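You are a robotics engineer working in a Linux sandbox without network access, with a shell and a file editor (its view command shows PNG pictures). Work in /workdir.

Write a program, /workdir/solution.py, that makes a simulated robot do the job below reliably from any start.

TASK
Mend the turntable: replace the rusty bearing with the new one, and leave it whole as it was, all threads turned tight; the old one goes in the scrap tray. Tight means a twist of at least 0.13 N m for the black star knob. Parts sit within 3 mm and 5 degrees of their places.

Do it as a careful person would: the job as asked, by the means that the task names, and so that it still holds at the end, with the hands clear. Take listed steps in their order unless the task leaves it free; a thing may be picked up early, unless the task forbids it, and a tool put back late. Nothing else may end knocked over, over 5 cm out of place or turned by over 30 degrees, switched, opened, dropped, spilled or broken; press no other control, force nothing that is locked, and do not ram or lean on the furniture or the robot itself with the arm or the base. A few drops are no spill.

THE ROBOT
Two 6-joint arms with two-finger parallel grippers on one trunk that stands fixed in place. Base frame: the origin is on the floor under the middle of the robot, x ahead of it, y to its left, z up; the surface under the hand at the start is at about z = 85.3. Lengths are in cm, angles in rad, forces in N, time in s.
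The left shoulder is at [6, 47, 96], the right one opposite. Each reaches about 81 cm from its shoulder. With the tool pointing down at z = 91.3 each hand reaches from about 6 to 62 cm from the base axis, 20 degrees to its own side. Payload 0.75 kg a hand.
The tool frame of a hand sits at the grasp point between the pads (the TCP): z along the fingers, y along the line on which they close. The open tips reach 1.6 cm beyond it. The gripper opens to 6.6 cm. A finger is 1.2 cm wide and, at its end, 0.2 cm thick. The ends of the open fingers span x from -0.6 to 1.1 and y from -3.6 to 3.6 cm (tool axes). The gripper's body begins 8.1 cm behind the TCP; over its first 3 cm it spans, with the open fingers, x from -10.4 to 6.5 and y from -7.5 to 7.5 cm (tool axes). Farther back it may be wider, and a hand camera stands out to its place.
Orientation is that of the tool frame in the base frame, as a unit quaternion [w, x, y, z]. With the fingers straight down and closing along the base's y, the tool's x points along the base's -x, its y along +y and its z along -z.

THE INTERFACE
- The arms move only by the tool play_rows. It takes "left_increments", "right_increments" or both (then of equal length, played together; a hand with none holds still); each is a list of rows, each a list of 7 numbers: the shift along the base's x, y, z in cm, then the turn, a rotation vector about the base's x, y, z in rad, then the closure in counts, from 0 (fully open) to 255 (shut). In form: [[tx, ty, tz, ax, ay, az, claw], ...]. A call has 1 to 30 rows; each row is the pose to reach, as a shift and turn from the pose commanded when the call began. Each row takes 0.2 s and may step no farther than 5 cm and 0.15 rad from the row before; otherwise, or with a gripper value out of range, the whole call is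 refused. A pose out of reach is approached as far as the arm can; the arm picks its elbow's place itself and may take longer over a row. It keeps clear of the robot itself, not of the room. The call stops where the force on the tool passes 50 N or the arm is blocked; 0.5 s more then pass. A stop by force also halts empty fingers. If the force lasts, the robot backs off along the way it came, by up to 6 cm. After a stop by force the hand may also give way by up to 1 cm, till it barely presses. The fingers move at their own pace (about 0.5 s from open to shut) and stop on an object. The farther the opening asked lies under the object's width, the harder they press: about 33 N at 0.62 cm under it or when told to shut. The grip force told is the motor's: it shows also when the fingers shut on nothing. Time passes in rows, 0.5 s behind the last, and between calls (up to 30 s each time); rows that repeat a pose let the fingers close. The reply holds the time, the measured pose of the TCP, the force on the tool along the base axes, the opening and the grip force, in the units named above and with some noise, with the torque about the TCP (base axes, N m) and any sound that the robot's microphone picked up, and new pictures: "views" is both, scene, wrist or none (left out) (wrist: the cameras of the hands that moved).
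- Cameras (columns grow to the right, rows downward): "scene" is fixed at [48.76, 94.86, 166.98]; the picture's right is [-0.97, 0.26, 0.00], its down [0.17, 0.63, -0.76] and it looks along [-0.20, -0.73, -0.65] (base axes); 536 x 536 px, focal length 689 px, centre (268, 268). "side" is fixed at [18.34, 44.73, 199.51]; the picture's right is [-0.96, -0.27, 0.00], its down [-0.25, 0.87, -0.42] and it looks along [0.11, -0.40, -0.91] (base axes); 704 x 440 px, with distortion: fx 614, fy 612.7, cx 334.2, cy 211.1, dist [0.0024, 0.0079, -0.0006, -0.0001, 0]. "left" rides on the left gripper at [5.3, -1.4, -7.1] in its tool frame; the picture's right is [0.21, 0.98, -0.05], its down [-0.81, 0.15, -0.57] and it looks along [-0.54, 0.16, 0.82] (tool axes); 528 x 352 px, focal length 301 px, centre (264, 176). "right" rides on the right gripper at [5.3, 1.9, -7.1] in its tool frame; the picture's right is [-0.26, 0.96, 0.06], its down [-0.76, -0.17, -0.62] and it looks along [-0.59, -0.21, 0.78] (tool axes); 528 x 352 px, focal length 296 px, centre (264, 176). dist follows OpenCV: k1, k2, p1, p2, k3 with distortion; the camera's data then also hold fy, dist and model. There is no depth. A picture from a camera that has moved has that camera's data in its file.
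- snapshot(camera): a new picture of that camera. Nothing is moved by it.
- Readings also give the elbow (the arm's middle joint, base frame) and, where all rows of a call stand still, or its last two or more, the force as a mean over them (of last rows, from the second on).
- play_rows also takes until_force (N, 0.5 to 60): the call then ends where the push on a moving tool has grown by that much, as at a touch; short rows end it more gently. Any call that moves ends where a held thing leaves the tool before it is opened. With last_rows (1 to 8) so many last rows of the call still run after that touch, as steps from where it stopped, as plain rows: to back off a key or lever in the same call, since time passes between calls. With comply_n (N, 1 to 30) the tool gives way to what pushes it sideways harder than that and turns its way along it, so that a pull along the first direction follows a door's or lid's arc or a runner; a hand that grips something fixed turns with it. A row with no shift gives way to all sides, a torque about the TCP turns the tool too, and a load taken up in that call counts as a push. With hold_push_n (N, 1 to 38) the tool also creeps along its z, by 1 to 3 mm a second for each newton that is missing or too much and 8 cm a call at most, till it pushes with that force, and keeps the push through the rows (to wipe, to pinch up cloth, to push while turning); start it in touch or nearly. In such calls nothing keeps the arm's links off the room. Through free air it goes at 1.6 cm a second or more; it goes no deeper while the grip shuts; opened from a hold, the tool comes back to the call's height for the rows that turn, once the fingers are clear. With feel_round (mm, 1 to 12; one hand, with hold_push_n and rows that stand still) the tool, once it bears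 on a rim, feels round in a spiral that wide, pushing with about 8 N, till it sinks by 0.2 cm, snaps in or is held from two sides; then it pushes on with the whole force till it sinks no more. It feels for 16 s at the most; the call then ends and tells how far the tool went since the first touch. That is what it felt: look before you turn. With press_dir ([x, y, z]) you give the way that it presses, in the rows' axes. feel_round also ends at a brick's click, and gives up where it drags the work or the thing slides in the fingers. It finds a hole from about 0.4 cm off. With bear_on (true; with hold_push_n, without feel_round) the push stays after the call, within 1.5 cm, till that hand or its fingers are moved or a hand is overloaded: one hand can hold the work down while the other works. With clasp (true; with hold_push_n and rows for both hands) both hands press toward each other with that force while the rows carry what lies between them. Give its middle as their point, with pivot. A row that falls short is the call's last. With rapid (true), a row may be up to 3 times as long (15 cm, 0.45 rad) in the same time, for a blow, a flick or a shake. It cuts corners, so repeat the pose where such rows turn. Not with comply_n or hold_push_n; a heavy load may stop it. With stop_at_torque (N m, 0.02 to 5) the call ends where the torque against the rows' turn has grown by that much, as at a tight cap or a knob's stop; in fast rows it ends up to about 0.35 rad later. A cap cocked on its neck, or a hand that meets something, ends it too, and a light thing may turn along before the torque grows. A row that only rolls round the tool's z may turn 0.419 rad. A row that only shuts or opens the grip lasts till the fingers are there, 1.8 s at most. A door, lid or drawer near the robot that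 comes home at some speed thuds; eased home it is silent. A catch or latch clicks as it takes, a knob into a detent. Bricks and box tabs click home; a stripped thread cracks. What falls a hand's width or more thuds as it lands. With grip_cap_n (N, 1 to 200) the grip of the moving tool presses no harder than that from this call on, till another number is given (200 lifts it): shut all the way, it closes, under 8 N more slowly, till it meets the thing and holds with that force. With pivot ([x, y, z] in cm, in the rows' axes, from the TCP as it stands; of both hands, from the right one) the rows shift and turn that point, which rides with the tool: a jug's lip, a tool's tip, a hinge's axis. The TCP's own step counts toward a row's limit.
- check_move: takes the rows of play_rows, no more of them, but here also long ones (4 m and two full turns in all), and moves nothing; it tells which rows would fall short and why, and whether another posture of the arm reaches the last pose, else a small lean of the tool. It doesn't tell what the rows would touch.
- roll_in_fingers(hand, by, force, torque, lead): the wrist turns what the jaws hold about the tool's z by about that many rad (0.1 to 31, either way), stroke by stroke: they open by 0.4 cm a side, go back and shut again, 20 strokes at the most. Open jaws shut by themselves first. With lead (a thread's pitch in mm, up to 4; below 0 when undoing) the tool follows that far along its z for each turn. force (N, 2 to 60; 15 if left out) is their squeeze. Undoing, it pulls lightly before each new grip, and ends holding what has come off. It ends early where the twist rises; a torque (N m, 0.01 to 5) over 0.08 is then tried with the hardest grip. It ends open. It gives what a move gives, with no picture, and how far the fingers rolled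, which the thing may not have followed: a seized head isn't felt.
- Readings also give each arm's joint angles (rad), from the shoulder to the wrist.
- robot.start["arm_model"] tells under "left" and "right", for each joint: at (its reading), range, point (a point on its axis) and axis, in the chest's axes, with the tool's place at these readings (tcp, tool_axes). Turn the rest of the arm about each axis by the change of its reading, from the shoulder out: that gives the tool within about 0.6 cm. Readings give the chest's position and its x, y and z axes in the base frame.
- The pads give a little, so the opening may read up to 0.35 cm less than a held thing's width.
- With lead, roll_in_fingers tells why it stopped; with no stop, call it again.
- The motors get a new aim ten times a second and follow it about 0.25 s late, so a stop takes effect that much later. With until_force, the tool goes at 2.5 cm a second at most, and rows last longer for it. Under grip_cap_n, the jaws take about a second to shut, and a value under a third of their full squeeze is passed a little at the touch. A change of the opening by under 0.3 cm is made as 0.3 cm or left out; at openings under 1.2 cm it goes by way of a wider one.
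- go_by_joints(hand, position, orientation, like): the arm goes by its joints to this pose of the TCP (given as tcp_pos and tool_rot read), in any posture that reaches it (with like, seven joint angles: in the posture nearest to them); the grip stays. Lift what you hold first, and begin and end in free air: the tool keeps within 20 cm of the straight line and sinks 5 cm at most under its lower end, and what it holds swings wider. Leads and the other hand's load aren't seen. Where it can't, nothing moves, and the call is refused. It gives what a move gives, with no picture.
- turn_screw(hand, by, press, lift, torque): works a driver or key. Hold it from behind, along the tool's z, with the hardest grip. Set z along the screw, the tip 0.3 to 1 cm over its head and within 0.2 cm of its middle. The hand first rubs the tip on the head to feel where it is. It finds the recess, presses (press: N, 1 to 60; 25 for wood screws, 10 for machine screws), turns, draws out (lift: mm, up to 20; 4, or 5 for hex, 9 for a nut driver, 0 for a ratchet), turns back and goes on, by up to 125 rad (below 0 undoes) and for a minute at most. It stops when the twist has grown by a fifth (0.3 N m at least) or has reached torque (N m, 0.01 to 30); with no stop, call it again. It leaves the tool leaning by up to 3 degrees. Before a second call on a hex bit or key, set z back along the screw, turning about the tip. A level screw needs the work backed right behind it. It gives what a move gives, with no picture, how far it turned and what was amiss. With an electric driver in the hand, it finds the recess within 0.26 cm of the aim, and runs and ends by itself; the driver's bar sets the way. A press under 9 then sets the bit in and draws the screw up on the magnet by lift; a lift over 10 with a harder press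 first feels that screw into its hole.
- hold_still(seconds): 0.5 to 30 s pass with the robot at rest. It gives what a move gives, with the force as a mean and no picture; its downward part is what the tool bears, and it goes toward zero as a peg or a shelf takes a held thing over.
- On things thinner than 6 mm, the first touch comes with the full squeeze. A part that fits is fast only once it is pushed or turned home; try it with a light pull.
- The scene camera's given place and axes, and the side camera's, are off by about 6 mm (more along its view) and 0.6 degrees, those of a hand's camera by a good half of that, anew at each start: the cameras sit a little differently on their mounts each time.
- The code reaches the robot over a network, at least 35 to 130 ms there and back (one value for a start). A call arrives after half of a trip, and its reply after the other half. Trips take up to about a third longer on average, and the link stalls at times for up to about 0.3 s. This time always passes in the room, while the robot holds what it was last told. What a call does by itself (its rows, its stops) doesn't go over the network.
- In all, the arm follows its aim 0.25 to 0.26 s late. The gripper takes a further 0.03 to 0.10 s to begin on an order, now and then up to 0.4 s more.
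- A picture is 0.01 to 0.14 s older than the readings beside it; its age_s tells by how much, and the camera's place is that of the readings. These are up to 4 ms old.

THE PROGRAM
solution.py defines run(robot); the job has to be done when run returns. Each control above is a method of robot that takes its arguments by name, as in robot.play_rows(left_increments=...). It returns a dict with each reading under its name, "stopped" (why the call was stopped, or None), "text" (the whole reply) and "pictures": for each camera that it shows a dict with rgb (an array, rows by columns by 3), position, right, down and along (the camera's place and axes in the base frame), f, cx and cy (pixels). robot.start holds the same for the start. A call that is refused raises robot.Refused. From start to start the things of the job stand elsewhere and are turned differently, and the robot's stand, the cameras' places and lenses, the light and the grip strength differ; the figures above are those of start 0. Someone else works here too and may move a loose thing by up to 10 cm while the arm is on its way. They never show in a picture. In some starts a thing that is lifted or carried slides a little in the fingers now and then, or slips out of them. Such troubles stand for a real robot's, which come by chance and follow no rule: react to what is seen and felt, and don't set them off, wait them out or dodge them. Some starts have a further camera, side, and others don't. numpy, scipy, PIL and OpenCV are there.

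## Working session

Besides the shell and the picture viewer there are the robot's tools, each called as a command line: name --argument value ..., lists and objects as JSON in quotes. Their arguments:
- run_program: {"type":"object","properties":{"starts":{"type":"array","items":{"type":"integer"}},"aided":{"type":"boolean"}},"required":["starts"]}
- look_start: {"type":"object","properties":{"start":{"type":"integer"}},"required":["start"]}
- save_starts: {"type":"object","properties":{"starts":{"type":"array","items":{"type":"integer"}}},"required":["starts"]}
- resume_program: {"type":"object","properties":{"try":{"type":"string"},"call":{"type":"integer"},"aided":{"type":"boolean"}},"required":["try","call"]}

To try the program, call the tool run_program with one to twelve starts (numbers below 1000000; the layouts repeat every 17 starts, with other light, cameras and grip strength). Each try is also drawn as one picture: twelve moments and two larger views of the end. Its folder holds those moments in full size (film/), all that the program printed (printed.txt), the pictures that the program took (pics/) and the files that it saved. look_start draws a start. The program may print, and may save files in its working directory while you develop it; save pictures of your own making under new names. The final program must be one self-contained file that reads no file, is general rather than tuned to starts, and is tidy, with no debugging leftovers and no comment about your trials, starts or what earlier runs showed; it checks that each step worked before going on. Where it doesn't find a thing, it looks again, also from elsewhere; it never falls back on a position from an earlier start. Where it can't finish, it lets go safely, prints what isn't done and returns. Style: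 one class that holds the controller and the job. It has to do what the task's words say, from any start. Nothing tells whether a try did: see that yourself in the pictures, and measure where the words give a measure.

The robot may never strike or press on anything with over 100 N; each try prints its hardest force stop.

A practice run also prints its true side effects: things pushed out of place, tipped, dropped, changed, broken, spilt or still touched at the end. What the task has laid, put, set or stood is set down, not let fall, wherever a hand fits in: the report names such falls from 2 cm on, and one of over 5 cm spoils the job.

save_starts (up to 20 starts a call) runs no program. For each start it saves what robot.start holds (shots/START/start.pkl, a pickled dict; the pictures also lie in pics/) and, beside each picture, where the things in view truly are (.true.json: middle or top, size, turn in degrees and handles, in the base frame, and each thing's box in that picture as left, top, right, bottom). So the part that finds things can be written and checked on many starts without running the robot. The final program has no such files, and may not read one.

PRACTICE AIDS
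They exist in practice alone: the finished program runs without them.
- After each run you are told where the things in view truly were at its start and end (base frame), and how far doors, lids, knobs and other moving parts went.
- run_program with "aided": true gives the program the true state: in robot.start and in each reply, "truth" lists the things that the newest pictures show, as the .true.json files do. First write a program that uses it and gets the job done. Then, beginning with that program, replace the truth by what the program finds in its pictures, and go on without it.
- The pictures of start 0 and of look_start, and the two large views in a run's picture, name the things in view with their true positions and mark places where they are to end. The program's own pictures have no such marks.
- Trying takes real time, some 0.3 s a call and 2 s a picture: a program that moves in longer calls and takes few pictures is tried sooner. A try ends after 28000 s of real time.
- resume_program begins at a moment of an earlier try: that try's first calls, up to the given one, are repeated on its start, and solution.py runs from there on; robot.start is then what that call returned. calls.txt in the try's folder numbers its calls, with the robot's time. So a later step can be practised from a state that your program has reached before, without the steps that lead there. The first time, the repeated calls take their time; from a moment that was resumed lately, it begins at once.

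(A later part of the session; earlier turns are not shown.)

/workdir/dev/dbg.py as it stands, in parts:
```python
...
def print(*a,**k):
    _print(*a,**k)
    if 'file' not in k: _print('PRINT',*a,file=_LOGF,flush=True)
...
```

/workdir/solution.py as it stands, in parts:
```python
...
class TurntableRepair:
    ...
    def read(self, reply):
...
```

run_program --starts '[112,113,114,115,116]'

```text
start 112: the program ran to its end; ended at 993 s after 591 calls; force stops 0; side effects: none; picture: runs/031_start112/film.png
truly, at the start (base frame, cm): turntable base middle [39.1, 16.4, 91.9], turned -89.0 degrees; new bearing middle [33.5, 32.7, 85.9], turned -111.0 degrees; aluminium turntable disc middle [39.1, 16.4, 92.5], turned -89.0 degrees; centring cone middle [39.1, 16.4, 94.9], turned -89.0 degrees; brass collar middle [39.1, 16.4, 96.8], turned -89.0 degrees; black star knob middle [39.1, 16.4, 99.1], turned -27.0 degrees; scrap top [44.5, -9.4, 85.5], turned -101.0 degrees; tacked tee joint middle [43.6, -66.6, 89.7], turned -81.0 degrees; pen cap middle [66.0, 27.9, 89.1], turned 94.0 degrees; steel welding plate middle [44.8, -74.5, 86.3], turned -89.0 degrees; first bench drawer middle [38.8, 41.2, 71.2], slid to 0.0 (shut 0.0, open 36.0)
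truly, at the end (base frame, cm): turntable base middle [39.5, 16.6, 91.9], turned -89.0 degrees; new bearing middle [39.5, 16.6, 89.0], turned -126.0 degrees; copper earth ring middle [39.5, 16.6, 90.5], turned -88.0 degrees; aluminium turntable disc middle [39.5, 16.6, 92.5], turned -89.0 degrees; centring cone middle [39.5, 16.6, 94.9], turned -88.0 degrees; brass collar middle [39.5, 16.6, 96.8], turned -87.0 degrees; black star knob middle [39.5, 16.6, 98.9], turned -62.0 degrees; rusty bearing middle [45.2, -9.3, 86.3], turned -173.0 degrees; scrap top [44.5, -9.4, 85.5], turned -101.0 degrees; blue leg of the angle gauge middle [61.9, -32.6, 86.4], turned to 0.0 degrees (shut 0.0, open 180.0); angle gauge middle [61.7, -32.5, 86.2], turned -112.0 degrees; pen cap middle [66.0, 27.9, 89.1], turned 94.0 degrees; scrap tray middle [44.5, -9.4, 86.5], turned -101.0 degrees; rusty pry bar middle [66.0, 58.3, 89.7], turned -69.0 degrees; first bench drawer middle [38.8, 41.2, 71.2], slid to 0.0 (shut 0.0, open 36.0); chipping hammer middle [69.7, -46.8, 86.3], turned 20.0 degrees
truly, parts that move: first bench drawer slides from 0 (shut) to 360 (open) mm: 0 at the start, 0 to 0 on the way, 0 at the end; second bench drawer slides from 0 (shut) to 360 (open) mm: 31.4 at the start, 31.4 to 31.4 on the way, 31.4 at the end; blue leg of the angle gauge turns from 0 (shut) to 180 (open) degrees: 0 at the start, 0 to 0 on the way, 0 at the end; third bench drawer slides from 0 (shut) to 360 (open) mm: 0 at the start, 0 to 0 on the way, 0 at the end
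Trying again, as the new bearing is not where it was.
Trying again, as the new bearing is not where it was.
The turntable is mended and the rusty bearing is in the scrap tray.

start 113: the program ran to its end; ended at 1015 s after 603 calls; force stops 0; side effects: none; picture: runs/031_start113/film.png
truly, at the start (base frame, cm): turntable base middle [45.7, 7.5, 91.4], turned -85.0 degrees; new bearing middle [37.4, 28.5, 85.3], turned -91.0 degrees; aluminium turntable disc middle [45.7, 7.5, 92.0], turned -85.0 degrees; centring cone middle [45.7, 7.5, 94.5], turned -85.0 degrees; brass collar middle [45.7, 7.5, 96.3], turned -85.0 degrees; black star knob middle [45.7, 7.5, 98.6], turned 87.0 degrees; scrap top [51.5, -20.7, 84.9], turned -95.0 degrees; scrap tray middle [51.5, -20.7, 85.9], turned -95.0 degrees; second bench drawer middle [41.9, -17.6, 70.6], slid to 6.33 (shut 0.0, open 36.0)
truly, at the end (base frame, cm): turntable base middle [46.1, 8.3, 91.4], turned -95.0 degrees; new bearing middle [46.2, 8.3, 88.4], turned -116.0 degrees; copper earth ring middle [46.1, 8.3, 90.0], turned -95.0 degrees; aluminium turntable disc middle [46.1, 8.3, 92.0], turned -95.0 degrees; centring cone middle [46.1, 8.3, 94.5], turned -95.0 degrees; brass collar middle [46.1, 8.3, 96.3], turned -95.0 degrees; black star knob middle [46.1, 8.3, 98.5], turned 5.0 degrees; rusty bearing middle [51.8, -20.5, 85.7], turned -155.0 degrees; scrap top [51.5, -20.7, 84.9], turned -95.0 degrees; scrap tray middle [51.5, -20.7, 85.9], turned -95.0 degrees; first bench drawer middle [43.6, 32.2, 70.6], slid to 0.0 (shut 0.0, open 36.0); rusty pry bar middle [69.4, 51.3, 89.1], turned -65.0 degrees; loose paper sheet middle [71.9, 44.1, 84.6], its own corners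 [[57.4, 55.0, 84.6], [66.5, 26.7, 84.6], [86.5, 33.2, 84.6], [77.4, 61.4, 84.6]], 100% lying open; second bench drawer middle [41.9, -17.6, 70.6], slid to 6.33 (shut 0.0, open 36.0); pen cap middle [71.9, 19.7, 88.9], turned 92.0 degrees; part-used welding rod middle [76.1, 31.0, 84.7], turned -162.0 degrees
truly, parts that move: second bench drawer slides from 0 (shut) to 360 (open) mm: 63.3 at the start, 63.3 to 63.3 on the way, 63.3 at the end; first bench drawer slides from 0 (shut) to 360 (open) mm: 0 at the start, 0 to 0 on the way, 0 at the end; blue leg of the angle gauge turns from 0 (shut) to 180 (open) degrees: 0 at the start, 0 to 0 on the way, 0 at the end
The turntable is mended and the rusty bearing is in the scrap tray.

start 114: the program ran to its end; ended at 1149 s after 641 calls; force stops 0; side effects: none; picture: runs/031_start114/film.png
truly, at the start (base frame, cm): turntable base middle [43.2, 13.2, 91.9], turned -89.0 degrees; new bearing middle [35.5, 30.5, 86.2], turned 126.0 degrees; aluminium turntable disc middle [43.2, 13.2, 92.5], turned -89.0 degrees; centring cone middle [43.2, 13.2, 94.8], turned -89.0 degrees; brass collar middle [43.2, 13.2, 96.5], turned -89.0 degrees; black star knob middle [43.2, 13.2, 98.6], turned -89.0 degrees; scrap top [37.1, -13.9, 85.8], turned -91.0 degrees; tacked tee joint middle [48.3, -69.8, 90.2], turned -81.0 degrees; scrap tray middle [37.1, -13.9, 86.7], turned -91.0 degrees
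truly, at the end (base frame, cm): turntable base middle [43.8, 13.3, 91.9], turned -92.0 degrees; new bearing middle [43.7, 13.3, 89.1], turned 120.0 degrees; copper earth ring middle [43.8, 13.3, 90.5], turned -88.0 degrees; aluminium turntable disc middle [43.8, 13.3, 92.5], turned -88.0 degrees; centring cone middle [43.8, 13.3, 94.8], turned -88.0 degrees; brass collar middle [43.8, 13.3, 96.5], turned -88.0 degrees; black star knob middle [43.8, 13.3, 98.6], turned -56.0 degrees; rusty bearing middle [37.4, -13.6, 86.6], turned -168.0 degrees; scrap top [37.2, -13.7, 85.8], turned -91.0 degrees; scrap tray middle [37.2, -13.7, 86.7], turned -91.0 degrees; blue leg of the angle gauge middle [64.4, -33.1, 86.6], turned to 0.0 degrees (shut 0.0, open 180.0); angle gauge middle [64.2, -33.0, 86.4], turned -115.0 degrees; first bench drawer middle [42.7, 38.0, 71.5], slid to 0.0 (shut 0.0, open 36.0); rusty pry bar middle [69.8, 55.3, 89.9], turned -69.0 degrees; chipping hammer middle [71.0, -46.9, 86.7], turned -1.0 degrees; loose paper sheet middle [71.8, 47.9, 85.5], its own corners [[58.1, 59.8, 85.5], [65.2, 31.0, 85.5], [85.6, 36.1, 85.4], [78.4, 64.9, 85.5]], 100% lying open
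truly, parts that move: first bench drawer slides from 0 (shut) to 360 (open) mm: 0 at the start, 0 to 0 on the way, 0 at the end; second bench drawer slides from 0 (shut) to 360 (open) mm: 0 at the start, 0 to 0 on the way, 0 at the end; blue leg of the angle gauge turns from 0 (shut) to 180 (open) degrees: 0 at the start, 0 to 0 on the way, 0 at the end
The turntable is mended and the rusty bearing is in the scrap tray.

start 115: the program ran to its end; ended at 1183 s after 677 calls; force stops 0; side effects: none; picture: runs/031_start115/film.png
truly, at the start (base frame, cm): turntable base middle [47.9, 14.1, 92.5], turned -93.0 degrees; new bearing middle [41.8, 32.4, 86.2], turned 74.0 degrees; aluminium turntable disc middle [47.9, 14.1, 93.1], turned -93.0 degrees; centring cone middle [47.9, 14.1, 95.7], turned -93.0 degrees; brass collar middle [47.9, 14.1, 97.6], turned -93.0 degrees; black star knob middle [47.9, 14.1, 100.1], turned 126.0 degrees; scrap top [48.8, -14.0, 85.7], turned -110.0 degrees; scrap tray middle [48.8, -14.0, 86.7], turned -110.0 degrees; second bench drawer middle [42.5, -10.2, 71.4], slid to 4.39 (shut 0.0, open 36.0)
truly, at the end (base frame, cm): turntable base middle [47.8, 14.3, 92.5], turned -93.0 degrees; new bearing middle [47.8, 14.3, 89.4], turned 59.0 degrees; copper earth ring middle [47.8, 14.4, 91.0], turned -90.0 degrees; aluminium turntable disc middle [47.8, 14.4, 93.1], turned -92.0 degrees; centring cone middle [47.8, 14.4, 95.7], turned -90.0 degrees; brass collar middle [47.8, 14.3, 97.6], turned -95.0 degrees; black star knob middle [47.8, 14.3, 99.9], turned -36.0 degrees; rusty bearing middle [49.4, -13.7, 86.6], turned -98.0 degrees; scrap top [48.8, -14.0, 85.7], turned -110.0 degrees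; blue leg of the angle gauge middle [63.7, -34.8, 86.6], turned to 0.0 degrees (shut 0.0, open 180.0); scrap tray middle [48.8, -14.0, 86.7], turned -110.0 degrees; angle gauge middle [63.5, -34.9, 86.4], turned -80.0 degrees; tacked tee joint middle [46.7, -69.1, 89.7], turned -85.0 degrees; first bench drawer middle [49.3, 38.9, 71.4], slid to 0.0 (shut 0.0, open 36.0); steel rule middle [70.2, -20.4, 85.4], turned -164.0 degrees; pen cap middle [75.5, 23.8, 89.4], turned 89.0 degrees
truly, parts that move: second bench drawer slides from 0 (shut) to 360 (open) mm: 43.9 at the start, 43.9 to 43.9 on the way, 43.9 at the end; blue leg of the angle gauge turns from 0 (shut) to 180 (open) degrees: 0 at the start, 0 to 0 on the way, 0 at the end; first bench drawer slides from 0 (shut) to 360 (open) mm: 0 at the start, 0 to 0 on the way, 0 at the end
Trying again, as the rusty bearing has slipped out of the fingers.
The turntable is mended and the rusty bearing is in the scrap tray.

start 116: the program ran to its end; ended at 1084 s after 617 calls; force stops 0; side effects: none; picture: runs/031_start116/film.png
truly, at the start (base frame, cm): turntable base middle [40.8, 16.0, 92.2], turned -88.0 degrees; new bearing middle [37.1, 33.2, 86.4], turned 81.0 degrees; aluminium turntable disc middle [40.8, 16.0, 92.8], turned -88.0 degrees; centring cone middle [40.8, 16.0, 95.2], turned -88.0 degrees; brass collar middle [40.8, 16.0, 96.9], turned -88.0 degrees; black star knob middle [40.8, 16.0, 99.1], turned -88.0 degrees; scrap top [44.6, -9.2, 86.0], turned -106.0 degrees; tacked tee joint middle [46.2, -67.3, 90.3], turned -80.0 degrees; steel welding plate middle [47.5, -74.8, 86.8], turned -88.0 degrees
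truly, at the end (base frame, cm): turntable base middle [42.0, 15.4, 92.2], turned -80.0 degrees; new bearing middle [42.0, 15.4, 89.3], turned 64.0 degrees; copper earth ring middle [42.0, 15.4, 90.8], turned -85.0 degrees; aluminium turntable disc middle [42.0, 15.4, 92.8], turned -84.0 degrees; centring cone middle [42.0, 15.4, 95.2], turned -84.0 degrees; brass collar middle [41.9, 15.4, 96.9], turned -84.0 degrees; black star knob middle [42.0, 15.4, 99.1], turned -35.0 degrees; rusty bearing middle [45.0, -9.1, 86.8], turned -174.0 degrees; scrap top [44.6, -9.2, 86.0], turned -106.0 degrees; pen cap middle [67.4, 26.5, 89.8], turned 90.0 degrees; scrap tray middle [44.6, -9.2, 87.0], turned -106.0 degrees; chipping hammer middle [68.9, -43.9, 86.8], turned 0.0 degrees; rusty pry bar middle [67.1, 58.2, 90.0], turned -68.0 degrees; blue leg of the angle gauge middle [68.1, -31.2, 86.7], turned to 0.0 degrees (shut 0.0, open 180.0); angle gauge middle [67.8, -31.2, 86.6], turned -74.0 degrees; first bench drawer middle [40.2, 40.8, 71.6], slid to 0.0 (shut 0.0, open 36.0)
truly, parts that move: first bench drawer slides from 0 (shut) to 360 (open) mm: 0 at the start, 0 to 0 on the way, 0 at the end; second bench drawer slides from 0 (shut) to 360 (open) mm: 0 at the start, 0 to 0 on the way, 0 at the end; blue leg of the angle gauge turns from 0 (shut) to 180 (open) degrees: 0 at the start, 0 to 0 on the way, 0 at the end
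The turntable is mended and the rusty bearing is in the scrap tray.
```

```bash
cd /workdir && cmp solution.py /tmp/solution_030.py && echo same && python3 -c "import ast;ast.parse(open('solution.py').read());print('parses')" && wc -l solution.py && ls -d runs/031_* && ls runs/031_start112 && for s in 112 113 114 115 116; do echo "== $s"; tail -n 5 runs/031_start$s/printed.txt; ls runs/031_start$s/film | tail -n 4; done
```

```text
same
parses
1750 solution.py
runs/031_start112
runs/031_start113
runs/031_start114
runs/031_start115
runs/031_start116
calls.txt
film
film.png
pics
printed.txt
solution.py
== 112
Trying again, as the new bearing is not where it was.
Trying again, as the new bearing is not where it was.
The turntable is mended and the rusty bearing is in the scrap tray.
08_578s.png
09_712s.png
10_840s.png
11_993s.png
== 113
The turntable is mended and the rusty bearing is in the scrap tray.
08_586s.png
09_723s.png
10_847s.png
11_1015s.png
== 114
The turntable is mended and the rusty bearing is in the scrap tray.
08_654s.png
09_765s.png
10_942s.png
11_1149s.png
== 115
Trying again, as the rusty bearing has slipped out of the fingers.
The turntable is mended and the rusty bearing is in the scrap tray.
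08_651s.png
09_804s.png
10_993s.png
11_1183s.png
== 116
The turntable is mended and the rusty bearing is in the scrap tray.
08_608s.png
09_753s.png
10_885s.png
11_1084s.png
```

```bash
cd /workdir && python3 -c "
from PIL import Image
ims=[Image.open(f'runs/031_start{s}/film.png') for s in range(112,117)]
print([i.size for i in ims])
"
```

```text
[(1280, 1000), (1280, 1000), (1280, 1000), (1280, 1000), (1280, 1000)]
```

View /workdir/runs/031_start112/film.png

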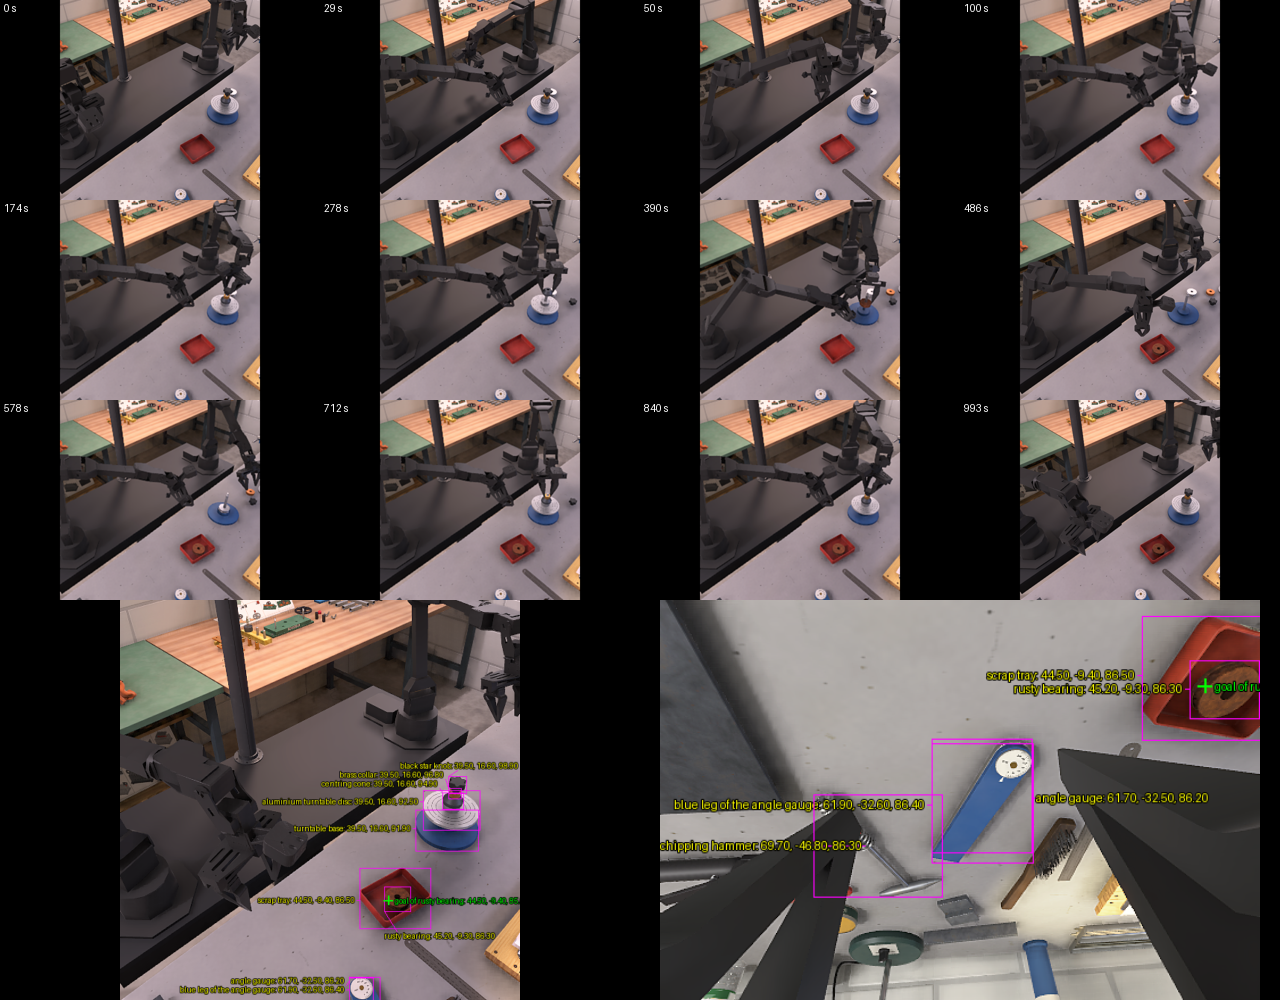

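View /workdir/runs/031_start115/film.png

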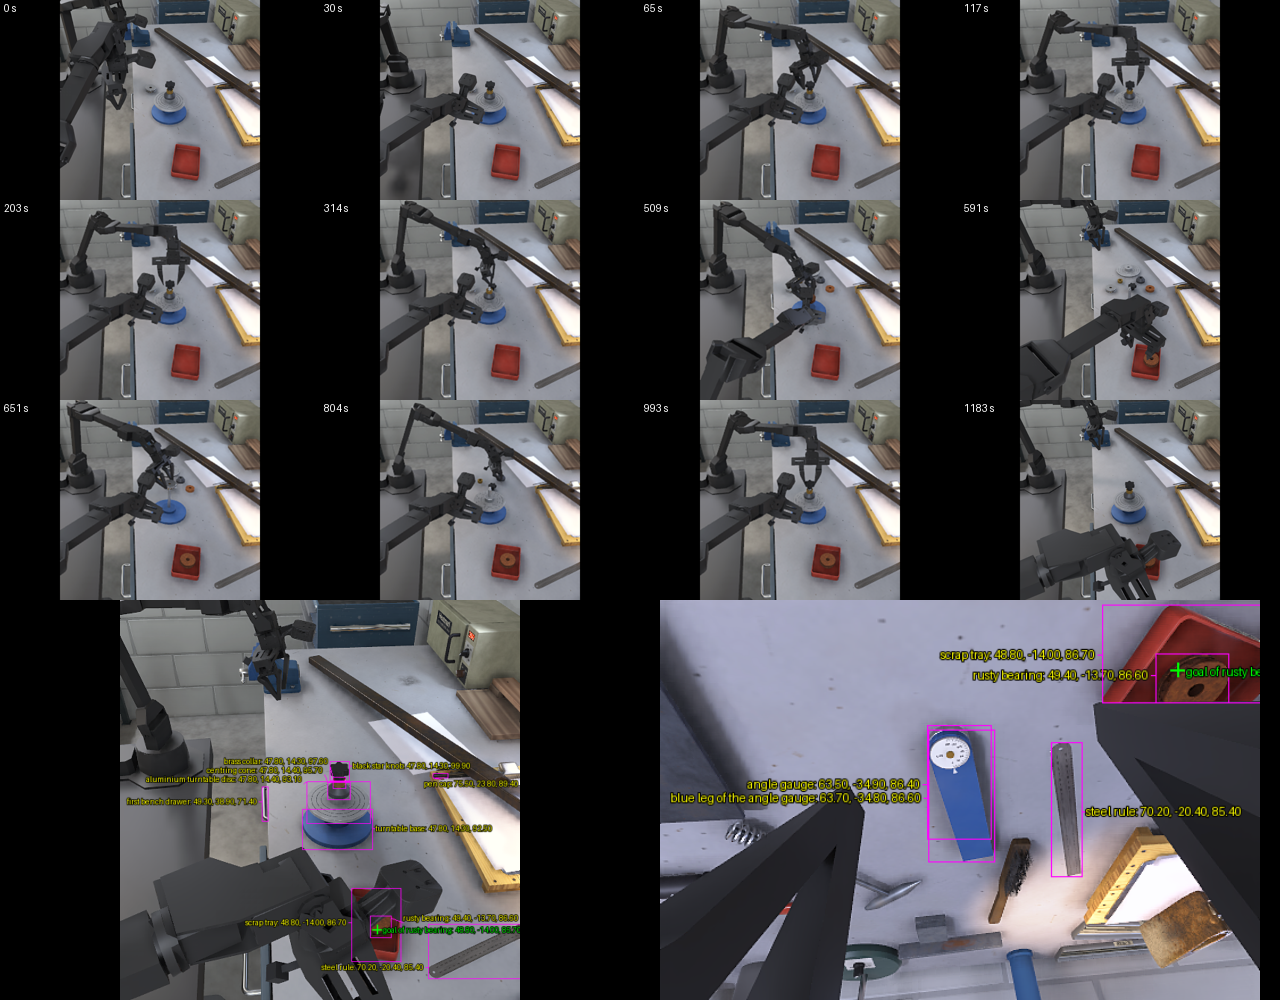

